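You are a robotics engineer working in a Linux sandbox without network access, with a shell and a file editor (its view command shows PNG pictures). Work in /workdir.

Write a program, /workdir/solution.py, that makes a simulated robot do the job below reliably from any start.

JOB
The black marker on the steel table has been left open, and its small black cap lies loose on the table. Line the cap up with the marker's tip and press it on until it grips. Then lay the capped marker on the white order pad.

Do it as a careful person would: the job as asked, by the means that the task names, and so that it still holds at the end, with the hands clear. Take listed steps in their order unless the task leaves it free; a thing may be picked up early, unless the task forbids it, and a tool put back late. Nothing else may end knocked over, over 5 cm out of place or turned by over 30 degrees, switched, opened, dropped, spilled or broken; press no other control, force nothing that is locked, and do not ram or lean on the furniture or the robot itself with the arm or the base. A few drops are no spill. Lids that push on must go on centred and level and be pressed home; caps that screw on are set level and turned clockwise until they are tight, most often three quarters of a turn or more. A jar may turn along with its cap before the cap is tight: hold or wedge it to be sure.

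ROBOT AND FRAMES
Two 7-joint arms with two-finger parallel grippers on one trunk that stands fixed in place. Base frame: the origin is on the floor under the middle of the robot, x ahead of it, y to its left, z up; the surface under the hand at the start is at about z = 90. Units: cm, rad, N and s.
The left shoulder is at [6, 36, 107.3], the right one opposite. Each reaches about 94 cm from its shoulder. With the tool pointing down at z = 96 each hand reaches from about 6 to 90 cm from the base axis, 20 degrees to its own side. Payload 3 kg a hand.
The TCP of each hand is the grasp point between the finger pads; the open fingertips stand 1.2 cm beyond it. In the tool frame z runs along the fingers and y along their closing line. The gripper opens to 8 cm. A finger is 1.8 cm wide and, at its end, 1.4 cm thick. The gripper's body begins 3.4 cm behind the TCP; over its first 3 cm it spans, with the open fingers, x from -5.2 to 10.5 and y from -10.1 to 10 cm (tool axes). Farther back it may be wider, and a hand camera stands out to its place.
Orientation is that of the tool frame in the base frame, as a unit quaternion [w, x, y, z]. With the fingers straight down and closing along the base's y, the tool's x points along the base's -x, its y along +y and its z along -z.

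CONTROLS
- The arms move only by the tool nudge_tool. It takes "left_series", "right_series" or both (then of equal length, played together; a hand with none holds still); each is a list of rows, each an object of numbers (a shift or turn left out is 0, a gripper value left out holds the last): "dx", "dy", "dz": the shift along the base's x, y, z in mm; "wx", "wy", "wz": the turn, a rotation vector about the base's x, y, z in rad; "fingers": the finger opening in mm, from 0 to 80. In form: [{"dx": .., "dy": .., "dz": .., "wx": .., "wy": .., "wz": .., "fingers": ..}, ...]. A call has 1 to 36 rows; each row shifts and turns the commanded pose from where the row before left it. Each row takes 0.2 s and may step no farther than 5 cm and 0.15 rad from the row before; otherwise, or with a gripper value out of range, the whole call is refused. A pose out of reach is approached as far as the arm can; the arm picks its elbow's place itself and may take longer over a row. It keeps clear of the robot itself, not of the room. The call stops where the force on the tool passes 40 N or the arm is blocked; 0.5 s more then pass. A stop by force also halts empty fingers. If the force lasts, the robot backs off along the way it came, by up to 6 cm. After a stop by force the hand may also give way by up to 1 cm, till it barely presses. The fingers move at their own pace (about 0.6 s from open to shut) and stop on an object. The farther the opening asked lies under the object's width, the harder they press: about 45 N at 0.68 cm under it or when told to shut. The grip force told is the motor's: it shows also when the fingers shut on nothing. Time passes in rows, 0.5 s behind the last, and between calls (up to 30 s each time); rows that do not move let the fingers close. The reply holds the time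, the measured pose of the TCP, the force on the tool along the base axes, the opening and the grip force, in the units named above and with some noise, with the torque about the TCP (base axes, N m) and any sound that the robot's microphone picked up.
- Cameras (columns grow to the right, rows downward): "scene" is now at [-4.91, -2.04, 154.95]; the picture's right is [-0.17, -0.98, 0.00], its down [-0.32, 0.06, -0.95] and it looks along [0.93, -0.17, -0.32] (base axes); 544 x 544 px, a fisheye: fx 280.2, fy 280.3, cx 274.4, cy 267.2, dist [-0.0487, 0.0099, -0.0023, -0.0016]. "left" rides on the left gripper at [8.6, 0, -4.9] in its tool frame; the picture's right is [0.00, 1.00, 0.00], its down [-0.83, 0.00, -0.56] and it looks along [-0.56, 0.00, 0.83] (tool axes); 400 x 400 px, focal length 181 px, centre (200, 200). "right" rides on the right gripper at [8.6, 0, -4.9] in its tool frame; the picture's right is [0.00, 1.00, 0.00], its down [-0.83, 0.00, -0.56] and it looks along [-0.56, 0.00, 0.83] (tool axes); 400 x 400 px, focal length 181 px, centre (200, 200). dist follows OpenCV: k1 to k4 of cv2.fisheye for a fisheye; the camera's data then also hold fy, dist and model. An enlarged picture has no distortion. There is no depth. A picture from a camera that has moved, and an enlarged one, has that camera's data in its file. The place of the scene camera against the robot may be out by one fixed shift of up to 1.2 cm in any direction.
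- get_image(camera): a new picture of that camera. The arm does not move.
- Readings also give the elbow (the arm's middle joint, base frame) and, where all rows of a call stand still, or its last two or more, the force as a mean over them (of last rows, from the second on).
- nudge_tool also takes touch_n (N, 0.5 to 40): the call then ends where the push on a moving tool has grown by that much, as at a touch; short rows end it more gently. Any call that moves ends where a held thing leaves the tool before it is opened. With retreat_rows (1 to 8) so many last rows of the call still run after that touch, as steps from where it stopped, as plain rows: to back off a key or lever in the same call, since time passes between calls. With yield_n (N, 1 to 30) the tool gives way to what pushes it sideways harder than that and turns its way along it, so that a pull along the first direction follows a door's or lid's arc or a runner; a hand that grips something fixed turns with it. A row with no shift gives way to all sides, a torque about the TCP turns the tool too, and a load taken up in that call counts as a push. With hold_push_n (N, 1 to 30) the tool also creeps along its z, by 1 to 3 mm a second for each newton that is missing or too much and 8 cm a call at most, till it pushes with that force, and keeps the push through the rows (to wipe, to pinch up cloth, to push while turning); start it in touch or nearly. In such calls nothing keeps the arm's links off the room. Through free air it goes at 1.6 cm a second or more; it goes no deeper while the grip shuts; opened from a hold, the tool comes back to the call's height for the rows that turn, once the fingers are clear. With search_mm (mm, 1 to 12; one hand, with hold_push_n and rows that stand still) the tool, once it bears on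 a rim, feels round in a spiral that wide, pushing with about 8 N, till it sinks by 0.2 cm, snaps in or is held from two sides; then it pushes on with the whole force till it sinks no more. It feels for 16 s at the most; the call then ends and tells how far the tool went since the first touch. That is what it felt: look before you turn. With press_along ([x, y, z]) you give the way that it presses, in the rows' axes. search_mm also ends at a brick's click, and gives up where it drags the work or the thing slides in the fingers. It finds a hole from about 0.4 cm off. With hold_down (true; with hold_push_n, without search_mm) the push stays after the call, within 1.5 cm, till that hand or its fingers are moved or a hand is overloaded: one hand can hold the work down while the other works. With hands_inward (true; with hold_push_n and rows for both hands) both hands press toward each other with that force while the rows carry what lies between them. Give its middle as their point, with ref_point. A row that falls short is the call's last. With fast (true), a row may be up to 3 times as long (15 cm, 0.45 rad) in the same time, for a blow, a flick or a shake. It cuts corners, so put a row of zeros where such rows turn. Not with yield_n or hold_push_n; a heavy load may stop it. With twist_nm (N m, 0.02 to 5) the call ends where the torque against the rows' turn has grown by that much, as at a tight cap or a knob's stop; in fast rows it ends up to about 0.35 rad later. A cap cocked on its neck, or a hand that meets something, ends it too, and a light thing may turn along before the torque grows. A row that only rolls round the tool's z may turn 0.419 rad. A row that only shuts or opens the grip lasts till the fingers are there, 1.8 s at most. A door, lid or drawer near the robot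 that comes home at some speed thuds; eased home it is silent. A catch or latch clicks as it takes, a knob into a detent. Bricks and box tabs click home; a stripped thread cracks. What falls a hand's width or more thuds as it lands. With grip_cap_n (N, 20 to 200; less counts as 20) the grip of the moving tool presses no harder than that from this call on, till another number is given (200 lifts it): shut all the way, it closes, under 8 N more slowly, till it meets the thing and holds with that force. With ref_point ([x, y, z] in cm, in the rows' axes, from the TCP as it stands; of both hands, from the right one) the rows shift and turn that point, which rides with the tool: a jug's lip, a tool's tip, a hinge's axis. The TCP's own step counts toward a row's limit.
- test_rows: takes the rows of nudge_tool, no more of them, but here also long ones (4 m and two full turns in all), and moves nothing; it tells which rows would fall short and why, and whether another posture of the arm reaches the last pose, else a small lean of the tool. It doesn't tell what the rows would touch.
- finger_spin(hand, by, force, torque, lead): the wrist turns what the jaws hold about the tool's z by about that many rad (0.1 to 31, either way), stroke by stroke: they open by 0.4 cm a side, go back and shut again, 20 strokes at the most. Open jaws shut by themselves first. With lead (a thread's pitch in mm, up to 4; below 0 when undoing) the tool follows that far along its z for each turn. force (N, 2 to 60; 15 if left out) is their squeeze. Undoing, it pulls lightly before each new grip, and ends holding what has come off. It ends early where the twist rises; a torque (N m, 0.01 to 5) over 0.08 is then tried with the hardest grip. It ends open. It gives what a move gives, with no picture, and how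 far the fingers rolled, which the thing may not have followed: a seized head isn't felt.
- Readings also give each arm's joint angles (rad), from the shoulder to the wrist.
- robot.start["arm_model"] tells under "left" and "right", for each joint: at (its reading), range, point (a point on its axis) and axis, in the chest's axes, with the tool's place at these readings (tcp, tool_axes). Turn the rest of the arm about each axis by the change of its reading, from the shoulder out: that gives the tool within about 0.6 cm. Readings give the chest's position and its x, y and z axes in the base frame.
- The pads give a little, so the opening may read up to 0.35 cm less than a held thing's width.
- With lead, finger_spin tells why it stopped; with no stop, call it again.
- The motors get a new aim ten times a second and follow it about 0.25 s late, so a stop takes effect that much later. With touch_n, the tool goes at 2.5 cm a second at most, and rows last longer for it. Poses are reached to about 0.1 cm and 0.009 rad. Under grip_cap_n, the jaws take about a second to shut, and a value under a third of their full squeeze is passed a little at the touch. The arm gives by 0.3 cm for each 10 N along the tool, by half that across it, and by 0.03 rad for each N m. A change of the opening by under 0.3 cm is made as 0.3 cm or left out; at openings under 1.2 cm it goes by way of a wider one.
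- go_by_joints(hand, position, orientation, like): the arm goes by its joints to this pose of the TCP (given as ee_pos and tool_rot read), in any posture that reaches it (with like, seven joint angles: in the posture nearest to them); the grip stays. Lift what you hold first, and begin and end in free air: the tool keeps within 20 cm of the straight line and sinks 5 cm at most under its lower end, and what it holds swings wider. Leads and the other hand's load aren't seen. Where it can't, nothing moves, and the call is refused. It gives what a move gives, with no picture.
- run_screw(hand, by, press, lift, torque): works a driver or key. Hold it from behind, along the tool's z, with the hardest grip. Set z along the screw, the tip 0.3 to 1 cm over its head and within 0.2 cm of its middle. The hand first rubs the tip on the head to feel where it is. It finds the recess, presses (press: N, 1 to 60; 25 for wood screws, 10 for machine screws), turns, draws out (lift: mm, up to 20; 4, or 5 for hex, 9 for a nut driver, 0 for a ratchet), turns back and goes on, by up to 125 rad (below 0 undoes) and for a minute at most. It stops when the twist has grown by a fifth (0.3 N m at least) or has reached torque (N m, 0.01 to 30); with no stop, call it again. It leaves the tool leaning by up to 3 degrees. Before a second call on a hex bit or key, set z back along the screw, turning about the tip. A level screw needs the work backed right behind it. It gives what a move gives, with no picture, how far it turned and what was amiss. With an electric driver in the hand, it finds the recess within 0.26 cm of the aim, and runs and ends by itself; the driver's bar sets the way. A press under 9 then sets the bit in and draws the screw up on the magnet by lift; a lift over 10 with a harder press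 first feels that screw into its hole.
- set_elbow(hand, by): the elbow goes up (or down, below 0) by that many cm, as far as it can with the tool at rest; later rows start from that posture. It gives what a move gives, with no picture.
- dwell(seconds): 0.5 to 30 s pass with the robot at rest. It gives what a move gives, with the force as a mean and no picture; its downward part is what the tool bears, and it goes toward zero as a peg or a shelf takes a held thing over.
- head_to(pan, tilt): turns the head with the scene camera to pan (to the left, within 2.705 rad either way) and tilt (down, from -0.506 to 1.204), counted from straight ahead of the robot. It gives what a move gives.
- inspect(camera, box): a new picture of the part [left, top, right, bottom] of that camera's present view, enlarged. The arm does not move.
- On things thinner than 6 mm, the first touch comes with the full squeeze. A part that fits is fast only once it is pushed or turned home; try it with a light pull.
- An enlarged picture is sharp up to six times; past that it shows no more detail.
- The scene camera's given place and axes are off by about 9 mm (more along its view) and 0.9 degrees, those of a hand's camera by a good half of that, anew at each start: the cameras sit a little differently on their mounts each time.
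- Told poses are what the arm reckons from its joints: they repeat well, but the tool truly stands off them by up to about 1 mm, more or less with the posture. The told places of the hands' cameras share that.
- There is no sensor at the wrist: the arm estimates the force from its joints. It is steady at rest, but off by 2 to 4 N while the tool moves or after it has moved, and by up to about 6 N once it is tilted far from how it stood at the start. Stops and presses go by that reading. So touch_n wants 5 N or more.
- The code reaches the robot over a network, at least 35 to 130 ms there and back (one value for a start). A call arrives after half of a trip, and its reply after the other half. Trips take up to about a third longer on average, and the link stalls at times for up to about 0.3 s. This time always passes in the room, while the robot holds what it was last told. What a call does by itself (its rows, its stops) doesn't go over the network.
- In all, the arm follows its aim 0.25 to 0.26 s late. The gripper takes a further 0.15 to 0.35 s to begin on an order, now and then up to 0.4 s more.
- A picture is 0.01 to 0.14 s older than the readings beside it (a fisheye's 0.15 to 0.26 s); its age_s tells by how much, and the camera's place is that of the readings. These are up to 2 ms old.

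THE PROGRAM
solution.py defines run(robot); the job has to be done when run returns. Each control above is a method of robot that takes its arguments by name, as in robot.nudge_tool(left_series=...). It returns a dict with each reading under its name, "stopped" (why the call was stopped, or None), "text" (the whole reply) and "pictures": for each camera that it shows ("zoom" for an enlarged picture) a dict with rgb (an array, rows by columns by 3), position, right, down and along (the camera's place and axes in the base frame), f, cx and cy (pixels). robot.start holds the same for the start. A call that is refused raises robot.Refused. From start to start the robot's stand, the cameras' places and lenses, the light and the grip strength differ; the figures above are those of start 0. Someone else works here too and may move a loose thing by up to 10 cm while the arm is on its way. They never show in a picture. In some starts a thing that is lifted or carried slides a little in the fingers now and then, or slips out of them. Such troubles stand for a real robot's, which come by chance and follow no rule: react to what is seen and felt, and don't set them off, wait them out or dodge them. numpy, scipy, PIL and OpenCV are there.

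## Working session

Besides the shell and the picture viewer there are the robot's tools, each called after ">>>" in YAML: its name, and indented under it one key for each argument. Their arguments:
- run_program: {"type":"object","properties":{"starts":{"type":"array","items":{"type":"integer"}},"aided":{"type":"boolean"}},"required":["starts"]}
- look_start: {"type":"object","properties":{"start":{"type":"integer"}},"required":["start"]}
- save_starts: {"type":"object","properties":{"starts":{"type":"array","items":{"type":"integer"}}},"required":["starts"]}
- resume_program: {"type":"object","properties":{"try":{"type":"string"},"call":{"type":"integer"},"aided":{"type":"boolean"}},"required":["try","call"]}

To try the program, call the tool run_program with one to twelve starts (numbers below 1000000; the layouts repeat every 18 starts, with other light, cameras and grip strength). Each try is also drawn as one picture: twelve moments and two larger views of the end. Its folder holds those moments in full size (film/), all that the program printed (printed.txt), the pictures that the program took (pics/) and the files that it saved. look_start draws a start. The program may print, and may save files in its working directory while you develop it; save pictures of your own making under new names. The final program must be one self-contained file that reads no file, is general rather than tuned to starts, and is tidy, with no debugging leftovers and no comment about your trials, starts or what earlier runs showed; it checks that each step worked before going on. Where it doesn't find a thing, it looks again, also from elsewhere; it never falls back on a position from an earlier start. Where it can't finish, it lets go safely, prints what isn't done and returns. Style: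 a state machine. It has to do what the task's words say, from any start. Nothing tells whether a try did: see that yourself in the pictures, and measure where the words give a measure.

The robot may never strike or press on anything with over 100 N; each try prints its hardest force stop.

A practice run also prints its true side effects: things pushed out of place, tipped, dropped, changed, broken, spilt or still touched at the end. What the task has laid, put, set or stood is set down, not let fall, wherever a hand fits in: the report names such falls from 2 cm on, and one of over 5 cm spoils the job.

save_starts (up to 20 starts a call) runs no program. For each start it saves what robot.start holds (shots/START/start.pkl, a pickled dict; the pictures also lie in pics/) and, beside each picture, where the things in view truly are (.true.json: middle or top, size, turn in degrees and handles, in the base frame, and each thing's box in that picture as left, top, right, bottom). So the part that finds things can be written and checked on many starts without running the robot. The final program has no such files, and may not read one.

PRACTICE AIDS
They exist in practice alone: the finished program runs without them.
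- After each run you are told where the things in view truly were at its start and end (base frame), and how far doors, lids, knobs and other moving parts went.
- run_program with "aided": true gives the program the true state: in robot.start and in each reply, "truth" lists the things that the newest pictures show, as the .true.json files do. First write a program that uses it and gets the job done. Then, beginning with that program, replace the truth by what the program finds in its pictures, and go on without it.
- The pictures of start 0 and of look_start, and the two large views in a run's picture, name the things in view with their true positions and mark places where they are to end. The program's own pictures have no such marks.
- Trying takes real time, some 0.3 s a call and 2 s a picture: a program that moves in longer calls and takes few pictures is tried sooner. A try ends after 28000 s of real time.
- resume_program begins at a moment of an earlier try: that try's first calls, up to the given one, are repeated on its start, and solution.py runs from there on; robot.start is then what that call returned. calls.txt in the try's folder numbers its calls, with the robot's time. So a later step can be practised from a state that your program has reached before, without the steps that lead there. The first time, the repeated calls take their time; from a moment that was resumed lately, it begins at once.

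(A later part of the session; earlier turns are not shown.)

>>> run_program:
  starts: [0,1,2,5,10,14]
  aided: true

```text
start 0: the program ran to its end; ended at 21 s after 17 calls; force stops 0; side effects: none; picture: runs/022_start0/film.png
truly, at the start (base frame, cm): marker middle [69.3, -14.5, 90.7], turned -78.0 degrees; order pad middle [65.8, 6.8, 90.7], turned -66.0 degrees; box lid middle [62.9, 28.2, 96.1], turned to 98.4 degrees (shut 98.0, open 0.0); fried-chicken box middle [65.8, 29.4, 95.9], turned -67.0 degrees; bottle cap middle [75.9, -3.3, 108.5], turned -70.0 degrees; corner tab middle [59.8, -28.5, 92.5], turned to 0.0 degrees (shut 89.0, open 0.0); corner tab middle [60.0, -28.5, 92.5], turned to -0.0 degrees (shut 89.0, open 0.0); side wall panel middle [51.8, -32.8, 92.5], turned to -0.0 degrees (shut 80.0, open 0.0); side wall panel middle [51.6, -32.9, 92.5], turned to -0.0 degrees (shut 80.0, open 0.0); side wall panel middle [51.5, -33.4, 92.3], turned to 0.0 degrees (shut 80.0, open 0.0); fried-chicken box middle [81.7, 10.4, 97.9], turned -44.0 degrees; lid side flap middle [67.7, -24.8, 92.5], turned to -0.0 degrees (shut 101.0, open 0.0); frosted bottle middle [75.9, -3.3, 99.4], turned -70.0 degrees; marker cap middle [62.1, -11.0, 92.1], turned -90.0 degrees; corner tab middle [43.5, -36.7, 92.5], turned to 0.0 degrees (shut 89.0, open 0.0); corner tab middle [43.7, -37.1, 92.4], turned to 0.0 degrees (shut 89.0, open 0.0)
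truly, at the end (base frame, cm): marker middle [69.3, -14.5, 90.7], turned -78.0 degrees; order pad middle [65.8, 6.8, 90.7], turned -66.0 degrees; bottle cap middle [75.9, -3.3, 108.5], turned -70.0 degrees; frosted bottle middle [75.9, -3.3, 99.4], turned -70.0 degrees; lid side flap middle [68.5, 20.8, 96.5], turned to 99.4 degrees (shut 104.0, open 0.0); fried-chicken box middle [86.5, 22.9, 99.5], turned 7.0 degrees; fried-chicken box middle [65.8, 29.4, 95.9], turned -67.0 degrees; box lid middle [62.9, 28.2, 96.1], turned to 98.4 degrees (shut 98.0, open 0.0); fried-chicken box middle [80.4, 35.0, 98.2], turned 54.0 degrees; fried-chicken box middle [87.5, 16.5, 99.9], turned -3.0 degrees; fried-chicken box middle [90.1, 28.8, 100.8], turned 24.0 degrees; fried-chicken box middle [85.9, 12.3, 99.4], turned -21.0 degrees; fried-chicken box middle [81.7, 10.4, 97.9], turned -44.0 degrees; fried-chicken box middle [90.6, 33.8, 101.0], turned 44.0 degrees; marker cap middle [62.1, -11.0, 92.1], turned -90.0 degrees; fried-chicken box middle [80.0, 43.5, 98.7], turned 80.0 degrees
truly, parts that move: box lid turns from 98 (shut) to 0 (open) degrees: 98.4 at the start, 98.4 to 98.4 on the way, 98.4 at the end; corner tab turns from 89 (shut) to 0 (open) degrees: 0 at the start, 0 to 0 on the way, 0 at the end; corner tab turns from 89 (shut) to 0 (open) degrees: -0 at the start, -0 to -0 on the way, -0 at the end; side wall panel turns from 80 (shut) to 0 (open) degrees: -0 at the start, -0 to -0 on the way, -0 at the end; side wall panel turns from 80 (shut) to 0 (open) degrees: -0 at the start, -0 to -0 on the way, -0 at the end; side wall panel turns from 80 (shut) to 0 (open) degrees: 0 at the start, 0 to 0 on the way, 0 at the end; lid side flap turns from 101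 (shut) to 0 (open) degrees: -0 at the start, -0 to -0 on the way, -0 at the end; corner tab turns from 89 (shut) to 0 (open) degrees: 0 at the start, 0 to 0 on the way, 0 at the end

start 1: the program ran to its end; ended at 20 s after 17 calls; force stops 0; side effects: none; picture: runs/022_start1/film.png
truly, at the start (base frame, cm): marker middle [74.3, -9.5, 90.7], turned -78.0 degrees; order pad middle [70.8, 11.8, 90.7], turned -66.0 degrees; box lid middle [67.9, 33.2, 96.1], turned to 98.4 degrees (shut 98.0, open 0.0); fried-chicken box middle [70.8, 34.4, 95.9], turned -67.0 degrees; corner tab middle [64.8, -23.5, 92.5], turned to 0.0 degrees (shut 89.0, open 0.0); corner tab middle [65.0, -23.5, 92.5], turned to -0.0 degrees (shut 89.0, open 0.0); side wall panel middle [56.8, -27.8, 92.5], turned to -0.0 degrees (shut 80.0, open 0.0); side wall panel middle [56.6, -27.9, 92.5], turned to -0.0 degrees (shut 80.0, open 0.0); side wall panel middle [56.5, -28.4, 92.3], turned to 0.0 degrees (shut 80.0, open 0.0); back wall panel middle [70.4, -34.8, 92.5], turned to -0.1 degrees (shut 83.0, open 0.0); lid side flap middle [72.7, -19.8, 92.5], turned to -0.0 degrees (shut 101.0, open 0.0); lid side flap middle [72.6, -20.1, 92.3], turned to 0.0 degrees (shut 101.0, open 0.0); stiff spare blank middle [68.6, -36.1, 92.2], turned -62.0 degrees; stiff spare blank middle [68.6, -35.8, 92.0], turned -61.0 degrees; stiff spare blank middle [68.4, -35.9, 91.9], turned -62.0 degrees; blue-backed box blank middle [62.3, -39.0, 92.5], turned -63.0 degrees
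truly, at the end (base frame, cm): marker middle [74.3, -9.5, 90.7], turned -78.0 degrees; order pad middle [70.8, 11.8, 90.7], turned -66.0 degrees; bottle cap middle [80.9, 1.7, 108.5], turned -70.0 degrees; lid side flap middle [73.5, 25.8, 96.5], turned to 99.4 degrees (shut 104.0, open 0.0); box lid middle [67.9, 33.2, 96.1], turned to 98.4 degrees (shut 98.0, open 0.0); frosted bottle middle [80.9, 1.7, 99.4], turned -70.0 degrees; fried-chicken box middle [70.8, 34.4, 95.9], turned -67.0 degrees; fried-chicken box middle [86.7, 15.4, 97.9], turned -44.0 degrees; marker cap middle [67.1, -6.0, 92.1], turned -90.0 degrees; fried-chicken box middle [90.9, 17.3, 99.4], turned -21.0 degrees; fried-chicken box middle [91.5, 27.9, 99.5], turned 7.0 degrees; fried-chicken box middle [92.5, 21.5, 99.9], turned -3.0 degrees; fried-chicken box middle [85.4, 40.0, 98.2], turned 54.0 degrees; lid side flap middle [72.7, -19.8, 92.5], turned to -0.0 degrees (shut 101.0, open 0.0); lid side flap middle [72.6, -20.1, 92.3], turned to 0.0 degrees (shut 101.0, open 0.0); fried-chicken box middle [95.1, 33.8, 100.8], turned 24.0 degrees
truly, parts that move: box lid turns from 98 (shut) to 0 (open) degrees: 98.4 at the start, 98.4 to 98.4 on the way, 98.4 at the end; corner tab turns from 89 (shut) to 0 (open) degrees: 0 at the start, 0 to 0 on the way, 0 at the end; corner tab turns from 89 (shut) to 0 (open) degrees: -0 at the start, -0 to -0 on the way, -0 at the end; side wall panel turns from 80 (shut) to 0 (open) degrees: -0 at the start, -0 to -0 on the way, -0 at the end; side wall panel turns from 80 (shut) to 0 (open) degrees: -0 at the start, -0 to -0 on the way, -0 at the end; side wall panel turns from 80 (shut) to 0 (open) degrees: 0 at the start, 0 to 0 on the way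, 0 at the end; back wall panel turns from 83 (shut) to 0 (open) degrees: -0.1 at the start, -0.1 to -0.1 on the way, -0.1 at the end; lid side flap turns from 101 (shut) to 0 (open) degrees: -0 at the start, -0 to -0 on the way, -0 at the end

start 2: the program ran to its end; ended at 41 s after 29 calls; force stops 0; side effects: none; picture: runs/022_start2/film.png
truly, at the start (base frame, cm): marker middle [69.3, -9.5, 90.7], turned -78.0 degrees; order pad middle [65.8, 11.8, 90.7], turned -66.0 degrees; side wall panel middle [51.8, -27.8, 92.5], turned to -0.0 degrees (shut 80.0, open 0.0); side wall panel middle [51.6, -27.9, 92.5], turned to -0.0 degrees (shut 80.0, open 0.0); corner tab middle [59.8, -23.5, 92.5], turned to 0.0 degrees (shut 89.0, open 0.0); corner tab middle [60.0, -23.5, 92.5], turned to -0.0 degrees (shut 89.0, open 0.0); side wall panel middle [51.5, -28.4, 92.3], turned to 0.0 degrees (shut 80.0, open 0.0); corner tab middle [43.5, -31.7, 92.5], turned to 0.0 degrees (shut 89.0, open 0.0); corner tab middle [43.7, -32.1, 92.4], turned to 0.0 degrees (shut 89.0, open 0.0); corner tab middle [43.3, -32.0, 92.5], turned to 0.0 degrees (shut 89.0, open 0.0); lid side flap middle [67.7, -19.8, 92.5], turned to -0.0 degrees (shut 101.0, open 0.0); corner tab middle [43.2, -32.5, 92.3], turned to 0.0 degrees (shut 89.0, open 0.0); lid side flap middle [67.6, -20.1, 92.3], turned to 0.0 degrees (shut 101.0, open 0.0); marker cap middle [62.1, -6.0, 92.1], turned -90.0 degrees; box lid middle [62.9, 33.2, 96.1], turned to 98.4 degrees (shut 98.0, open 0.0); blue-backed box blank middle [57.3, -39.0, 92.5], turned -63.0 degrees
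truly, at the end (base frame, cm): marker middle [69.3, -9.5, 90.7], turned -78.0 degrees; order pad middle [65.8, 11.8, 90.7], turned -66.0 degrees; bottle cap middle [75.9, 1.7, 108.5], turned -70.0 degrees; lid side flap middle [68.5, 25.8, 96.5], turned to 99.4 degrees (shut 104.0, open 0.0); frosted bottle middle [75.9, 1.7, 99.4], turned -70.0 degrees; fried-chicken box middle [87.5, 21.5, 99.9], turned -3.0 degrees; fried-chicken box middle [86.5, 27.9, 99.5], turned 7.0 degrees; fried-chicken box middle [81.7, 15.4, 97.9], turned -44.0 degrees; fried-chicken box middle [85.9, 17.3, 99.4], turned -21.0 degrees; box lid middle [62.9, 33.2, 96.1], turned to 98.4 degrees (shut 98.0, open 0.0); fried-chicken box middle [65.8, 34.4, 95.9], turned -67.0 degrees; fried-chicken box middle [90.1, 33.8, 100.8], turned 24.0 degrees; fried-chicken box middle [80.4, 40.0, 98.2], turned 54.0 degrees; marker cap middle [62.1, -6.0, 92.1], turned -90.0 degrees; fried-chicken box middle [90.6, 38.8, 101.0], turned 44.0 degrees; lid side flap middle [67.7, -19.8, 92.5], turned to -0.0 degrees (shut 101.0, open 0.0)
truly, parts that move: side wall panel turns from 80 (shut) to 0 (open) degrees: -0 at the start, -0 to -0 on the way, -0 at the end; side wall panel turns from 80 (shut) to 0 (open) degrees: -0 at the start, -0 to -0 on the way, -0 at the end; corner tab turns from 89 (shut) to 0 (open) degrees: 0 at the start, 0 to 0 on the way, 0 at the end; corner tab turns from 89 (shut) to 0 (open) degrees: -0 at the start, -0 to -0 on the way, -0 at the end; side wall panel turns from 80 (shut) to 0 (open) degrees: 0 at the start, 0 to 0 on the way, 0 at the end; corner tab turns from 89 (shut) to 0 (open) degrees: 0 at the start, 0 to 0 on the way, 0 at the end; corner tab turns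 from 89 (shut) to 0 (open) degrees: 0 at the start, 0 to 0 on the way, 0 at the end; corner tab turns from 89 (shut) to 0 (open) degrees: 0 at the start, 0 to 0 on the way, 0 at the end

start 5: the program ran to its end; ended at 36 s after 25 calls; force stops 0; side effects: none; picture: runs/022_start5/film.png
truly, at the start (base frame, cm): marker middle [69.3, -9.5, 90.7], turned -78.0 degrees; order pad middle [65.8, 11.8, 90.7], turned -66.0 degrees; box lid middle [62.9, 33.2, 96.1], turned to 98.4 degrees (shut 98.0, open 0.0); fried-chicken box middle [65.8, 34.4, 95.9], turned -67.0 degrees; corner tab middle [59.8, -23.5, 92.5], turned to 0.0 degrees (shut 89.0, open 0.0); corner tab middle [60.0, -23.4, 92.5], turned to -0.0 degrees (shut 89.0, open 0.0); lid side flap middle [67.8, -19.8, 92.5], turned to -0.0 degrees (shut 101.0, open 0.0); lid side flap middle [67.6, -20.1, 92.3], turned to 0.0 degrees (shut 101.0, open 0.0); back wall panel middle [65.4, -34.8, 92.5], turned to -0.1 degrees (shut 83.0, open 0.0); side wall panel middle [52.1, -28.1, 92.4], turned to -0.0 degrees (shut 80.0, open 0.0); side wall panel middle [51.8, -27.8, 92.5], turned to -0.0 degrees (shut 80.0, open 0.0); side wall panel middle [51.6, -27.9, 92.5], turned to -0.0 degrees (shut 80.0, open 0.0); stiff spare blank middle [63.6, -36.1, 92.2], turned -62.0 degrees; stiff spare blank middle [63.6, -35.8, 92.0], turned -61.0 degrees; stiff spare blank middle [63.4, -35.8, 91.9], turned -62.0 degrees; box lid middle [74.1, -30.3, 92.5], turned to 0.0 degrees (shut 97.0, open 0.0)
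truly, at the end (base frame, cm): marker middle [69.3, -9.5, 90.7], turned -78.0 degrees; order pad middle [65.8, 11.8, 90.7], turned -66.0 degrees; bottle cap middle [75.9, 1.7, 108.5], turned -70.0 degrees; lid side flap middle [68.5, 25.8, 96.5], turned to 99.4 degrees (shut 104.0, open 0.0); frosted bottle middle [75.9, 1.7, 99.4], turned -70.0 degrees; fried-chicken box middle [81.7, 15.5, 97.9], turned -44.0 degrees; box lid middle [62.9, 33.2, 96.1], turned to 98.4 degrees (shut 98.0, open 0.0); fried-chicken box middle [87.5, 21.5, 99.9], turned -3.0 degrees; fried-chicken box middle [86.5, 27.9, 99.5], turned 7.0 degrees; fried-chicken box middle [85.9, 17.3, 99.4], turned -21.0 degrees; fried-chicken box middle [65.8, 34.4, 95.9], turned -67.0 degrees; marker cap middle [62.1, -6.0, 92.1], turned -90.0 degrees; fried-chicken box middle [80.4, 40.0, 98.2], turned 54.0 degrees; fried-chicken box middle [90.1, 33.8, 100.8], turned 24.0 degrees; lid side flap middle [67.8, -19.8, 92.5], turned to -0.0 degrees (shut 101.0, open 0.0); fried-chicken box middle [90.6, 38.8, 101.0], turned 44.0 degrees
truly, parts that move: box lid turns from 98 (shut) to 0 (open) degrees: 98.4 at the start, 98.4 to 98.4 on the way, 98.4 at the end; corner tab turns from 89 (shut) to 0 (open) degrees: 0 at the start, 0 to 0 on the way, 0 at the end; corner tab turns from 89 (shut) to 0 (open) degrees: -0 at the start, -0 to -0 on the way, -0 at the end; lid side flap turns from 101 (shut) to 0 (open) degrees: -0 at the start, -0 to -0 on the way, -0 at the end; lid side flap turns from 101 (shut) to 0 (open) degrees: 0 at the start, 0 to 0 on the way, 0 at the end; back wall panel turns from 83 (shut) to 0 (open) degrees: -0.1 at the start, -0.1 to -0.1 on the way, -0.1 at the end;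 side wall panel turns from 80 (shut) to 0 (open) degrees: -0 at the start, -0 to -0 on the way, -0 at the end; side wall panel turns from 80 (shut) to 0 (open) degrees: -0 at the start, -0 to -0 on the way, -0 at the end

start 10: the program ran to its end; ended at 20 s after 17 calls; force stops 0; side effects: none; picture: runs/022_start10/film.png
truly, at the start (base frame, cm): marker middle [74.3, -9.5, 90.7], turned -78.0 degrees; order pad middle [70.8, 11.8, 90.7], turned -66.0 degrees; box lid middle [67.9, 33.2, 96.1], turned to 98.4 degrees (shut 98.0, open 0.0); fried-chicken box middle [70.8, 34.4, 95.9], turned -67.0 degrees; side wall panel middle [56.6, -27.9, 92.5], turned to -0.0 degrees (shut 80.0, open 0.0); side wall panel middle [56.8, -27.8, 92.5], turned to -0.0 degrees (shut 80.0, open 0.0); side wall panel middle [56.7, -28.2, 92.3], turned to -0.0 degrees (shut 80.0, open 0.0); side wall panel middle [56.5, -28.4, 92.3], turned to 0.0 degrees (shut 80.0, open 0.0); corner tab middle [64.8, -23.5, 92.5], turned to 0.0 degrees (shut 89.0, open 0.0); corner tab middle [65.0, -23.4, 92.5], turned to -0.0 degrees (shut 89.0, open 0.0); corner tab middle [48.7, -32.1, 92.4], turned to 0.0 degrees (shut 89.0, open 0.0); corner tab middle [48.5, -31.7, 92.5], turned to 0.0 degrees (shut 89.0, open 0.0); corner tab middle [48.3, -32.0, 92.5], turned to 0.0 degrees (shut 89.0, open 0.0); corner tab middle [48.2, -32.5, 92.3], turned to 0.0 degrees (shut 89.0, open 0.0); blue-backed box blank middle [62.3, -39.0, 92.5], turned -63.0 degrees; stiff spare blank middle [68.6, -36.1, 92.2], turned -62.0 degrees
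truly, at the end (base frame, cm): marker middle [74.3, -9.5, 90.7], turned -78.0 degrees; order pad middle [70.8, 11.8, 90.7], turned -66.0 degrees; bottle cap middle [80.9, 1.7, 108.5], turned -70.0 degrees; lid side flap middle [73.5, 25.8, 96.5], turned to 99.4 degrees (shut 104.0, open 0.0); box lid middle [67.9, 33.2, 96.1], turned to 98.4 degrees (shut 98.0, open 0.0); frosted bottle middle [80.9, 1.7, 99.4], turned -70.0 degrees; fried-chicken box middle [70.8, 34.4, 95.9], turned -67.0 degrees; fried-chicken box middle [86.7, 15.5, 97.9], turned -44.0 degrees; marker cap middle [67.1, -6.0, 92.1], turned -90.0 degrees; fried-chicken box middle [90.9, 17.3, 99.4], turned -21.0 degrees; fried-chicken box middle [91.5, 27.9, 99.5], turned 7.0 degrees; fried-chicken box middle [92.5, 21.5, 99.9], turned -3.0 degrees; fried-chicken box middle [85.4, 40.0, 98.2], turned 54.0 degrees; lid side flap middle [72.8, -19.8, 92.5], turned to -0.0 degrees (shut 101.0, open 0.0); lid side flap middle [72.6, -20.1, 92.3], turned to 0.0 degrees (shut 101.0, open 0.0); lid side flap middle [73.0, -20.4, 92.3], turned to -0.0 degrees (shut 101.0, open 0.0)
truly, parts that move: box lid turns from 98 (shut) to 0 (open) degrees: 98.4 at the start, 98.4 to 98.4 on the way, 98.4 at the end; side wall panel turns from 80 (shut) to 0 (open) degrees: -0 at the start, -0 to -0 on the way, -0 at the end; side wall panel turns from 80 (shut) to 0 (open) degrees: -0 at the start, -0 to -0 on the way, -0 at the end; side wall panel turns from 80 (shut) to 0 (open) degrees: -0 at the start, -0 to -0 on the way, -0 at the end; side wall panel turns from 80 (shut) to 0 (open) degrees: 0 at the start, 0 to 0 on the way, 0 at the end; corner tab turns from 89 (shut) to 0 (open) degrees: 0 at the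 start, 0 to 0 on the way, 0 at the end; corner tab turns from 89 (shut) to 0 (open) degrees: -0 at the start, -0 to -0 on the way, -0 at the end; corner tab turns from 89 (shut) to 0 (open) degrees: 0 at the start, 0 to 0 on the way, 0 at the end

start 14: the program ran to its end; ended at 38 s after 29 calls; force stops 0; side effects: none; picture: runs/022_start14/film.png
truly, at the start (base frame, cm): marker middle [69.3, -9.5, 90.7], turned -78.0 degrees; order pad middle [65.8, 11.8, 90.7], turned -66.0 degrees; box lid middle [62.9, 33.2, 96.1], turned to 98.4 degrees (shut 98.0, open 0.0); corner tab middle [59.8, -23.5, 92.5], turned to 0.0 degrees (shut 89.0, open 0.0); corner tab middle [60.0, -23.4, 92.5], turned to -0.0 degrees (shut 89.0, open 0.0); lid side flap middle [67.8, -19.8, 92.5], turned to -0.0 degrees (shut 101.0, open 0.0); side wall panel middle [51.8, -27.8, 92.5], turned to -0.0 degrees (shut 80.0, open 0.0); side wall panel middle [51.6, -27.9, 92.5], turned to -0.0 degrees (shut 80.0, open 0.0); bottle cap middle [75.9, 1.7, 108.5], turned -70.0 degrees; side wall panel middle [51.5, -28.4, 92.3], turned to 0.0 degrees (shut 80.0, open 0.0); fried-chicken box middle [65.8, 34.4, 95.9], turned -67.0 degrees; marker cap middle [62.1, -6.0, 92.1], turned -90.0 degrees; back wall panel middle [65.4, -34.8, 92.5], turned to -0.1 degrees (shut 83.0, open 0.0); stiff spare blank middle [63.6, -36.1, 92.2], turned -62.0 degrees; stiff spare blank middle [63.6, -35.8, 92.0], turned -61.0 degrees; stiff spare blank middle [63.4, -35.8, 91.9], turned -62.0 degrees
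truly, at the end (base frame, cm): marker middle [69.3, -9.5, 90.7], turned -78.0 degrees; order pad middle [65.8, 11.8, 90.7], turned -66.0 degrees; bottle cap middle [75.9, 1.7, 108.5], turned -70.0 degrees; lid side flap middle [68.5, 25.8, 96.5], turned to 99.4 degrees (shut 104.0, open 0.0); frosted bottle middle [75.9, 1.7, 99.4], turned -70.0 degrees; fried-chicken box middle [87.5, 21.5, 99.9], turned -3.0 degrees; fried-chicken box middle [86.5, 27.9, 99.5], turned 7.0 degrees; fried-chicken box middle [81.7, 15.5, 97.9], turned -44.0 degrees; fried-chicken box middle [85.9, 17.3, 99.4], turned -21.0 degrees; box lid middle [62.9, 33.2, 96.1], turned to 98.4 degrees (shut 98.0, open 0.0); fried-chicken box middle [65.8, 34.4, 95.9], turned -67.0 degrees; fried-chicken box middle [90.1, 33.8, 100.8], turned 24.0 degrees; fried-chicken box middle [80.4, 40.0, 98.2], turned 54.0 degrees; marker cap middle [62.1, -6.0, 92.1], turned -90.0 degrees; lid side flap middle [67.8, -19.8, 92.5], turned to -0.0 degrees (shut 101.0, open 0.0); fried-chicken box middle [90.6, 38.8, 101.0], turned 44.0 degrees
truly, parts that move: box lid turns from 98 (shut) to 0 (open) degrees: 98.4 at the start, 98.4 to 98.4 on the way, 98.4 at the end; corner tab turns from 89 (shut) to 0 (open) degrees: 0 at the start, 0 to 0 on the way, 0 at the end; corner tab turns from 89 (shut) to 0 (open) degrees: -0 at the start, -0 to -0 on the way, -0 at the end; lid side flap turns from 101 (shut) to 0 (open) degrees: -0 at the start, -0 to -0 on the way, -0 at the end; side wall panel turns from 80 (shut) to 0 (open) degrees: -0 at the start, -0 to -0 on the way, -0 at the end; side wall panel turns from 80 (shut) to 0 (open) degrees: -0 at the start, -0 to -0 on the way, -0 at the end; side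 wall panel turns from 80 (shut) to 0 (open) degrees: 0 at the start, 0 to 0 on the way, 0 at the end; back wall panel turns from 83 (shut) to 0 (open) degrees: -0.1 at the start, -0.1 to -0.1 on the way, -0.1 at the end
```

```bash
cd /workdir; ls runs | tail -8; grep -A25 EXC runs/022_start0/printed.txt | head -60; tail -30 runs/022_start0/printed.txt | cut -c1-200
```

```text
021_start114
021_start115
022_start0
022_start1
022_start10
022_start14
022_start2
022_start5
EXC Traceback (most recent call last):
  File "solution.py", line 1666, in run
    if 'scenario' in globals(): scenario(job)
                                ~~~~~~~~^^^^^
  File "solution.py", line 1702, in scenario
    job.prepare(); job.survey()
                   ~~~~~~~~~~^^
  File "solution.py", line 1692, in new
    try: return old(self)
                ~~~^^^^^^
  File "solution.py", line 1621, in new
    t0 = _time.process_time(); r = old(*a, **k)
                                   ~~~^^^^^^^^^
  File "solution.py", line 1398, in survey
    self.arms.go({hand: pose(shift) @ stands_at[hand] for hand in HANDS}, still=2)
    ~~~~~~~~~~~~^^^^^^^^^^^^^^^^^^^^^^^^^^^^^^^^^^^^^^^^^^^^^^^^^^^^^^^^^^^^^^^^^^
  File "solution.py", line 981, in go
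    raise Trouble(f"the {hand} hand did not get there ({self.reading['stopped']})")
<run_path>.Trouble: the left hand did not get there (None)
```

```bash
cd /workdir; wc -l src/*.py; cat build.sh; cat sc_slot.py; cat devlog.py
```

```text
   86 src/a_geometry.py
  243 src/b_fit.py
  306 src/c_find.py
   86 src/d_held.py
   67 src/d_room.py
  106 src/e_poses.py
  135 src/f_arms.py
  274 src/g_skills.py
  301 src/h_job.py
 1604 total
#!/bin/bash
# build.sh [final | scenario file]
cd /workdir
if [ "$1" = final ]; then cat src/*.py > solution.py; else cat src/*.py devlog.py $1 > solution.py; fi
python -c "import ast;ast.parse(open('solution.py').read())" && python -B -c "import solution" && wc -l solution.py


def scenario(job):
    """Dev: after the survey, push the marker to an awkward place."""
    arms = job.arms
    job.prepare(); job.survey()
    def true():
        arms.look(RIGHT, middle_of(job.resting[RIGHT]), 20)
        t = arms.reading['truth']; t = t['things'] if isinstance(t, dict) else t
        m = next(x for x in t if x['name'] == 'marker'); return np.array(m['centre']), m['yaw']
    job.park(LEFT)
    seed = int(abs(arms.robot.start['left_ee_pos'][0]) * 100)
    side, ahead = [(-3.0, 4), (-4.2, 2.5), (-3.5, 6.5), (3.0, 6.5), (3.5, 5), (-4.5, 0), (0, 7.5), (-2.5, 5.5)][seed % 8]
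    arms.set_fingers(RIGHT, 0)
    h = np.radians(12); a, n = level(h), level(h + np.pi / 2)
    def push(p, q):
        p, q = p * [1, 1, 0] + 91.5 * Z, q * [1, 1, 0] + 91.5 * Z
        job.travel(RIGHT, facing(h, p + 6 * Z)); arms.move({RIGHT: facing(h, p)}, step=1.0)
        arms.move({RIGHT: facing(h, q)}, step=0.25); arms.move({RIGHT: facing(h, q + 6 * Z)}, step=1.0)
    c, _ = true()
    job.travel(RIGHT, facing(h, c + [-5, 0, 9])); c, _ = true()
    if side:
        s = np.sign(side); push(c - 0.7 * a - s * 3.0 * n, c - 0.7 * a + (side - s * 2.15) * n); c, yaw = true(); print('PUSHED', c, yaw)
        h = np.radians((yaw + 180) % 180 - 90); a = level(h)
    if ahead:
        push(c - 8.5 * a, c + (ahead - 7.55) * a)
    print('PUSHED', side, ahead, true())
    arms.set_fingers(RIGHT, 8); job.park(RIGHT)
    old = job.prepare
    def once():
        job.prepare = old
        return State.TAKE_CAP
    job.prepare = once
    job.run()


# ===== development only =====
import pickle as _pk, time as _time, traceback as _tb
np.set_printoptions(precision=2, suppress=True, linewidth=220)
_LOG = []
def _fmt(f):
    if f.placed is None: return 'none'
    if f.shape is None: return f'pad {f.placed[:3,3]} {np.degrees(heading_of(f.placed[:3,0])):.0f} sh {f.share:.2f}'
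    n = {MARKER: 'MARKER', CAP: 'CAP', CAPPED: 'CAPPED'}[f.shape]
    return f'{n} {middle_of(f)} {"stand" if stands(f.placed) else round(np.degrees(heading_of(f.placed[:3,2])))} sh {f.share:.2f}'
def _pf(t): return f'{t[:3,3]} r{np.degrees(turn_between(facing(0), t)).round()}'
def _wrap(owner, name, show):
    g = globals()
    old = g[name] if owner is None else getattr(owner, name)
    def new(*a, **k):
        t0 = _time.process_time(); r = old(*a, **k)
        s = show(r, *a, **k)
        if s is not None: print(f'  [{_JOB[0].arms.reading["t"]:.0f} #{_N[0]}] {name} {s} ({_time.process_time()-t0:.1f}s)')
        return r
    if owner is None: g[name] = new
    else: setattr(owner, name, new)
_JOB, _N = [None], [0]
def _truth(r):
    t = r.get('truth')
    if not t: return ''
    if isinstance(t, dict): t = t['things']
    return ' TRUE ' + ' '.join(f"{x['name'][-3:]}{x['centre']}{x['yaw']}/{x['tilt']}" for x in t if x['name'] in ('marker', 'marker cap'))
def _call(r, self, control, **k):
    _N[0] += 1
    if control in ('inspect', 'get_image'):
        h = k['camera']
        _LOG.append(dict(n=_N[0], cam=h, pic=list(r['pictures'].values())[0], truth=r.get('truth'), mount=self.mounts.get(h),
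                         tools=[self.tool(x) for x in HANDS], gaps=[self.gap(x) for x in HANDS]))
    if control == 'test_rows': return None if 'every row' in r['text'] else 'REACH ' + list(k)[0] + r['text'][:150]
    if r.get('stopped') or r.get('heard'): return f"{list(k)[:1]} stopped={r.get('stopped')} heard={r.get('heard')}"
_wrap(Arms, 'call', _call)
_wrap(None, 'camera_error', lambda r, *a: f'{r[0]:.2f}')
_wrap(None, 'find_pad', lambda r, *a: _fmt(r))
_wrap(None, 'find_parts', lambda r, *a: ' | '.join(_fmt(f) for f in r[:3]))
_wrap(Skills, 'look_closely', lambda r, s, h: _fmt(r) + _truth(s.arms.reading))
_wrap(Skills, 'hover', lambda r, s, h: f'{h} cost {r.cost:.1f} {_pf(r.tool)} open {r.opening} usable {r.usable} clear {s.clearance(Stance(h, r.tool, r.opening, None, 0, 0), s.obstacles(h)):.1f}')
_wrap(Skills, 'travel', lambda r, s, h, g: f'{h} {_pf(g)}')
_wrap(Skills, 'pick_up', lambda r, s, h: f'{h} gap {s.arms.gap(h)} F {s.arms.reading[h+"_grip_force"]} grip {s.holds[h].grip[:3,3]} {s.holds[h].grip[:3,2]}')
_wrap(Skills, 'let_go', lambda r, s, h: f'{h} {_fmt(s.resting[h])}')
def _mh(r, views, tools, holds, blockers, play):
    C, K = r.places; rel = inverse(K) @ C
    _LOG.append(dict(n=_N[0], measure=[h.grip for h in holds], play=play, out=[h.grip for h in r.holds], places=r.places, tools=tools))
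    return f'sh {r.shares.ravel()} mouth {rel[:3,3]} ang {np.degrees(rel[:2,2]).round(1)} cap {r.holds[0].grip[:3,3]} {r.holds[0].grip[:3,2]} mk {r.holds[1].grip[:3,3]} {r.holds[1].grip[:3,2]}'
_wrap(None, 'measure_holds', _mh)
_wrap(Job, 'push_cap', lambda r, s, d: f'{d:.2f} F {r:.1f} rel {(inverse(s.sighted_pose(RIGHT)) @ s.sighted_pose(LEFT))[:3,3]}')
_oldroom = Room.__init__
def _room(self, points, pad, parts):
    _oldroom(self, points, pad, parts); print('  room front', round(self.front, 1), len(points))
    _LOG.append(dict(room=points.astype('float32'), pad=pad, parts=[p.placed for p in parts]))
Room.__init__ = _room
for _s in State:
    if _s is not State.END: _wrap(Job, _s.name.lower(), lambda r, s: f'==> {r.name}')
def run(robot):
    job = _JOB[0] = Job(robot)
    try:
        if 'scenario' in globals(): scenario(job)
        else: job.run()
    except Exception: print('EXC', _tb.format_exc()[-1200:])
    _pk.dump(_LOG, open('data.pkl', 'wb'))
    print('\n' * 2500)
_wrap(None, 'end_shade', lambda r, v, c: f'{r:.2f} {_fmt(c)}')
_wrap(Skills, 'oriented', lambda r, s, h, p: _fmt(r) + _truth(s.arms.reading))
def _go(r, s, goals, **k):
    j = _JOB[0]
    if k.get('step') == 0.4:
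        rel = inverse(j.sighted_pose(RIGHT)) @ j.sighted_pose(LEFT)
        return f'steer rel {rel[:3,3]} ang {np.degrees(rel[:2,2]).round(1)} FL {s.force(LEFT)} FR {s.force(RIGHT)}'
#
def _choose(r, s, options, obstacles, reachable, what):
    if not what.startswith('move'): return None
    hand = what.split()[2]
    c = min(s.clearance(s.stance(hand, t), obstacles) for a, b in zip(r, r[1:]) for t in between(a, b, 1))
    ends = [s.clearance(s.stance(hand, t), obstacles) for t in (r[0], r[-1])]
    if len(r) > 2 or c < 1: return f'route {hand} {[t[:3,3].round().tolist() for t in r]} clear {c:.1f} ends {np.array(ends)}'
_wrap(Skills, 'choose', _choose)
_oldinit = Job.__init__
for _s in State:
    if _s is not State.END:
        def _guard(name):
            old = getattr(Job, name)
            def new(self):
                try: return old(self)
                except Trouble: raise
                except Exception: print('EXC', _tb.format_exc()[-900:]); raise
            setattr(Job, name, new)
        _guard(_s.name.lower())
```

```bash
cd /workdir; for s in 0 1 2 5 10 14; do echo == $s; grep -v '^$' runs/022_start$s/printed.txt | grep -v '^ *File\|~~~\|^    ' | cut -c1-220 | tail -12; done; cat runs/022_start0/calls.txt | cut -c1-200
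```

```text
== 0
  [6 #6] camera_error 0.57 (0.6s)
  [6 #8] camera_error 0.81 (0.4s)
  [6 #8] prepare ==> SURVEY (1.2s)
  [6 #9] find_pad pad [66.14  6.79 90.93] 25 sh 0.97 (0.7s)
  [6 #10] find_parts MARKER [ 69.66 -14.36  91.13] 12 sh 0.85 | MARKER [ 87.5  -33.35  91.45] 33 sh 0.63 | MARKER [ 68.18 -14.4   92.35] -167 sh 0.61 (3.0s)
  [6 #11] find_parts MARKER [ 69.46 -14.36  91.39] 12 sh 0.73 | MARKER [ 70.89 -22.7   89.83] 172 sh 0.40 | MARKER [78.78 -9.46 91.01] -10 sh 0.02 (1.8s)
  [6 #12] find_parts CAP [ 62.42 -11.14  91.83] stand sh 0.92 | CAP [ 70.86 -22.02  91.13] -9 sh 0.75 | CAP [ 88.03 -33.5   91.03] 32 sh 0.65 (3.9s)
  [6 #13] find_parts CAP [ 62.38 -11.05  91.97] stand sh 1.00 | CAP [61.79 -9.96 91.36] -63 sh 0.16 | CAP [64.48 -6.08 92.3 ] stand sh 0.00 (0.7s)
EXC Traceback (most recent call last):
<run_path>.Trouble: the left hand did not get there (None)
== 1
  [5 #6] camera_error 0.92 (0.5s)
  [5 #8] camera_error 0.76 (0.4s)
  [5 #8] prepare ==> SURVEY (1.1s)
  [5 #9] find_pad pad [71.07 11.72 90.98] 24 sh 0.97 (0.7s)
  [5 #10] find_parts MARKER [74.38 -9.43 91.59] 12 sh 0.88 | MARKER [ 76.09 -17.37  89.86] 170 sh 0.66 | MARKER [ 77.75 -17.43  91.04] -10 sh 0.57 (3.2s)
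  [5 #11] find_parts MARKER [74.56 -9.51 90.89] 12 sh 0.84 | MARKER [ 76.47 -17.02  91.76] 170 sh 0.45 | MARKER [ 76.22 -17.1   91.23] -11 sh 0.39 (1.8s)
  [5 #12] find_parts CAP [67.34 -6.02 92.04] stand sh 0.88 | CAP [ 69.02 -18.69  90.77] 27 sh 0.84 | CAP [ 77.8  -17.56  90.18] -9 sh 0.81 (3.8s)
  [5 #13] find_parts CAP [67.27 -6.03 91.98] stand sh 0.88 | CAP [69.66 -9.97 92.89] stand sh 0.52 (0.9s)
EXC Traceback (most recent call last):
<run_path>.Trouble: the left hand did not get there (None)
== 2
  [6 #16] find_parts CAP [103.33 -20.49  91.54] -99 sh 0.35 | CAP [109.38 -17.26  90.69] -2 sh 0.34 | CAP [108.3  -17.41  92.68] stand sh 0.22 (1.6s)
  [6 #17] find_parts CAP [ 89.52 -27.23  90.96] -126 sh 0.50 | CAP [ 85.46 -32.52  90.3 ] -75 sh 0.41 | CAP [ 84.09 -31.57  92.59] stand sh 0.23 (1.6s)
  [6 #18] find_parts CAP [ 90.75 -26.22  92.14] 17 sh 0.49 | CAP [ 85.38 -30.47  91.04] -139 sh 0.34 | CAP [ 90.83 -20.54  91.37] -124 sh 0.21 (1.5s)
  [6 #19] find_parts CAP [80.61 24.61 91.09] -41 sh 0.62 | CAP [75.57 15.05 91.81] -41 sh 0.55 | CAP [83.89 33.19 90.79] 12 sh 0.43 (3.6s)
  [6 #20] find_parts CAP [80.59 24.53 90.89] 111 sh 0.31 | CAP [80.67 23.78 92.65] -39 sh 0.30 | CAP [87.29 20.86 90.84] -16 sh 0.07 (1.4s)
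  [6 #21] find_parts CAP [76.55 14.26 91.89] -42 sh 0.42 | CAP [80.23 10.87 92.43] -42 sh 0.42 | CAP [81.13  8.55 90.92] -121 sh 0.26 (1.7s)
  [6 #22] find_parts CAP [82.86 33.06 92.11] stand sh 0.29 | CAP [84.16 33.17 91.1 ] 9 sh 0.27 | CAP [89.31 39.51 90.6 ] 52 sh 0.25 (1.5s)
  [6 #23] find_parts CAP [80.27 24.4  90.85] 111 sh 0.55 | CAP [89.13 39.41 90.88] 52 sh 0.30 | CAP [84.13 33.15 91.12] 9 sh 0.27 (1.4s)
  [6 #24] find_parts CAP [84.07 33.14 91.21] 9 sh 0.29 | CAP [89.92 39.01 90.24] 25 sh 0.17 | CAP [88.43 38.22 92.52] stand sh 0.16 (1.2s)
  [6 #25] find_parts CAP [76.5  14.44 91.  ] -42 sh 0.41 | CAP [81.73 23.84 90.44] -39 sh 0.35 | CAP [74.85 15.8  92.14] stand sh 0.27 (1.5s)
EXC Traceback (most recent call last):
<run_path>.Trouble: the left hand did not get there (None)
== 5
  [6 #16] find_parts CAP [ 89.38 -26.5   92.08] 14 sh 0.48 | CAP [ 84.99 -29.97  91.5 ] 32 sh 0.36 | CAP [ 90.95 -20.65  90.89] -122 sh 0.30 (1.6s)
  [6 #17] find_parts CAP [ 64.14 -18.41  91.  ] -153 sh 0.60 | CAP [ 64.   -18.92  89.8 ] 27 sh 0.44 (0.7s)
  [6 #18] find_parts CAP [69.98 -9.45 91.69] stand sh 0.50 (0.5s)
  [6 #19] find_parts CAP [91.47 42.24 90.75] 48 sh 0.55 | CAP [79.25 11.94 92.36] stand sh 0.54 | CAP [80.87 24.73 90.75] -38 sh 0.50 (3.4s)
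  [6 #20] find_parts CAP [89.09 39.4  91.16] 53 sh 0.29 | CAP [91.6  43.3  90.83] 73 sh 0.19 | CAP [99.41 43.18 90.55] 19 sh 0.05 (1.2s)
  [6 #21] find_parts CAP [82.41  9.72 89.86] -41 sh 0.48 | CAP [81.53  8.67 90.97] -170 sh 0.44 | CAP [83.41  7.05 90.61] -1 sh 0.41 (1.8s)
  [6 #22] find_parts CAP [80.55 24.61 91.52] -38 sh 0.38 | CAP [76.14 26.99 90.64] 127 sh 0.28 | CAP [89.69 18.29 90.87] -17 sh 0.07 (1.4s)
  [6 #23] find_parts CAP [81.67  9.35 90.24] 152 sh 0.44 | CAP [80.82 10.3  93.13] stand sh 0.34 | CAP [80.88  8.69 92.61] stand sh 0.32 (1.6s)
  [6 #24] find_parts CAP [80.21 24.35 90.93] 111 sh 0.55 | CAP [74.71 32.76 90.82] -19 sh 0.32 | CAP [82.97 33.12 92.08] stand sh 0.24 (1.5s)
  [6 #25] find_parts CAP [82.55 32.9  92.5 ] stand sh 0.31 | CAP [84.39 33.32 90.79] 9 sh 0.27 | CAP [89.41 39.62 90.77] -128 sh 0.21 (1.5s)
EXC Traceback (most recent call last):
<run_path>.Trouble: the cap is not to be seen
== 10
  [6 #6] camera_error 0.84 (0.5s)
  [6 #8] camera_error 0.73 (0.4s)
  [6 #8] prepare ==> SURVEY (1.0s)
  [6 #9] find_pad pad [70.73 11.8  91.05] 24 sh 0.97 (0.6s)
  [6 #10] find_parts MARKER [74.13 -9.34 91.52] 12 sh 0.87 | MARKER [ 76.99 -17.42  89.92] 170 sh 0.63 | MARKER [ 92.25 -28.24  91.4 ] -152 sh 0.51 (3.1s)
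  [6 #11] find_parts MARKER [74.28 -9.4  90.86] 12 sh 0.86 | MARKER [72.33 -9.58 92.48] -167 sh 0.53 | MARKER [ 75.76 -16.68  92.4 ] 170 sh 0.48 (1.6s)
  [6 #12] find_parts CAP [67.05 -5.93 92.21] stand sh 0.90 | CAP [ 68.64 -18.24  91.74] 27 sh 0.85 | CAP [ 75.51 -17.13  89.91] -9 sh 0.83 (3.6s)
  [6 #13] find_parts CAP [67.01 -5.94 92.01] stand sh 0.92 (0.6s)
EXC Traceback (most recent call last):
<run_path>.Trouble: the left hand did not get there (None)
== 14
  [5 #16] find_parts CAP [ 90.5  -26.34  91.77] 20 sh 0.50 | CAP [ 84.99 -29.73  91.77] -142 sh 0.36 | CAP [ 90.89 -20.26  91.42] -122 sh 0.25 (1.6s)
  [5 #17] find_parts CAP [ 64.49 -18.36  90.37] 27 sh 0.60 | CAP [ 62.8  -17.93  92.94] stand sh 0.28 | CAP [ 66.22 -15.28  92.26] stand sh 0.15 (0.8s)
  [5 #18] find_parts CAP [ 72.43 -17.02  91.16] 170 sh 0.50 | CAP [ 66.89 -16.29  91.66] stand sh 0.19 | CAP [ 70.71 -19.15  92.31] stand sh 0.00 (0.6s)
  [5 #19] find_parts CAP [80.35 24.59 92.57] -38 sh 0.64 | CAP [82.31 24.19 90.07] 144 sh 0.55 | CAP [83.02 32.88 92.49] stand sh 0.54 (3.8s)
  [5 #20] find_parts CAP [81.37 24.4  91.18] -37 sh 0.52 | CAP [81.09 24.58 92.37] stand sh 0.30 | CAP [78.28 25.4  92.22] stand sh 0.22 (1.5s)
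  [5 #21] find_parts CAP [81.48 24.33 91.16] -38 sh 0.50 | CAP [80.99 24.93 92.43] stand sh 0.21 | CAP [78.31 25.4  92.14] stand sh 0.19 (1.3s)
  [5 #22] find_parts CAP [80.59 24.46 90.82] 112 sh 0.64 | CAP [82.78 32.76 91.55] -154 sh 0.35 | CAP [82.74 32.75 92.14] stand sh 0.30 (1.6s)
  [5 #23] find_parts CAP [80.88 24.51 90.31] 112 sh 0.68 | CAP [82.91 32.83 91.84] stand sh 0.34 | CAP [84.5  33.12 90.96] 9 sh 0.32 (1.5s)
  [5 #24] find_parts CAP [81.82  8.6  90.28] -137 sh 0.44 | CAP [81.57 10.08 92.92] stand sh 0.43 | CAP [80.51  9.23 92.02] stand sh 0.29 (1.8s)
  [5 #25] find_parts CAP [110.58  25.12  90.4 ] 2 sh 0.35 | CAP [108.91  25.09  92.36] stand sh 0.33 | CAP [112.05  18.13  90.92] 73 sh 0.10 (1.0s)
EXC Traceback (most recent call last):
<run_path>.Trouble: the left hand did not get there (None)
1 1.8 s nudge_tool
2 4.5 s nudge_tool
3 5.9 s head_to
4 6.0 s get_image
5 6.1 s inspect
6 6.3 s inspect
7 7.0 s inspect
8 7.1 s inspect
9 7.7 s inspect
10 8.6 s inspect
11 11.7 s inspect
12 13.7 s inspect
13 17.7 s inspect
14 19.6 s nudge_tool
15 19.8 s inspect
16 19.9 s inspect
17 20.9 s nudge_tool
```

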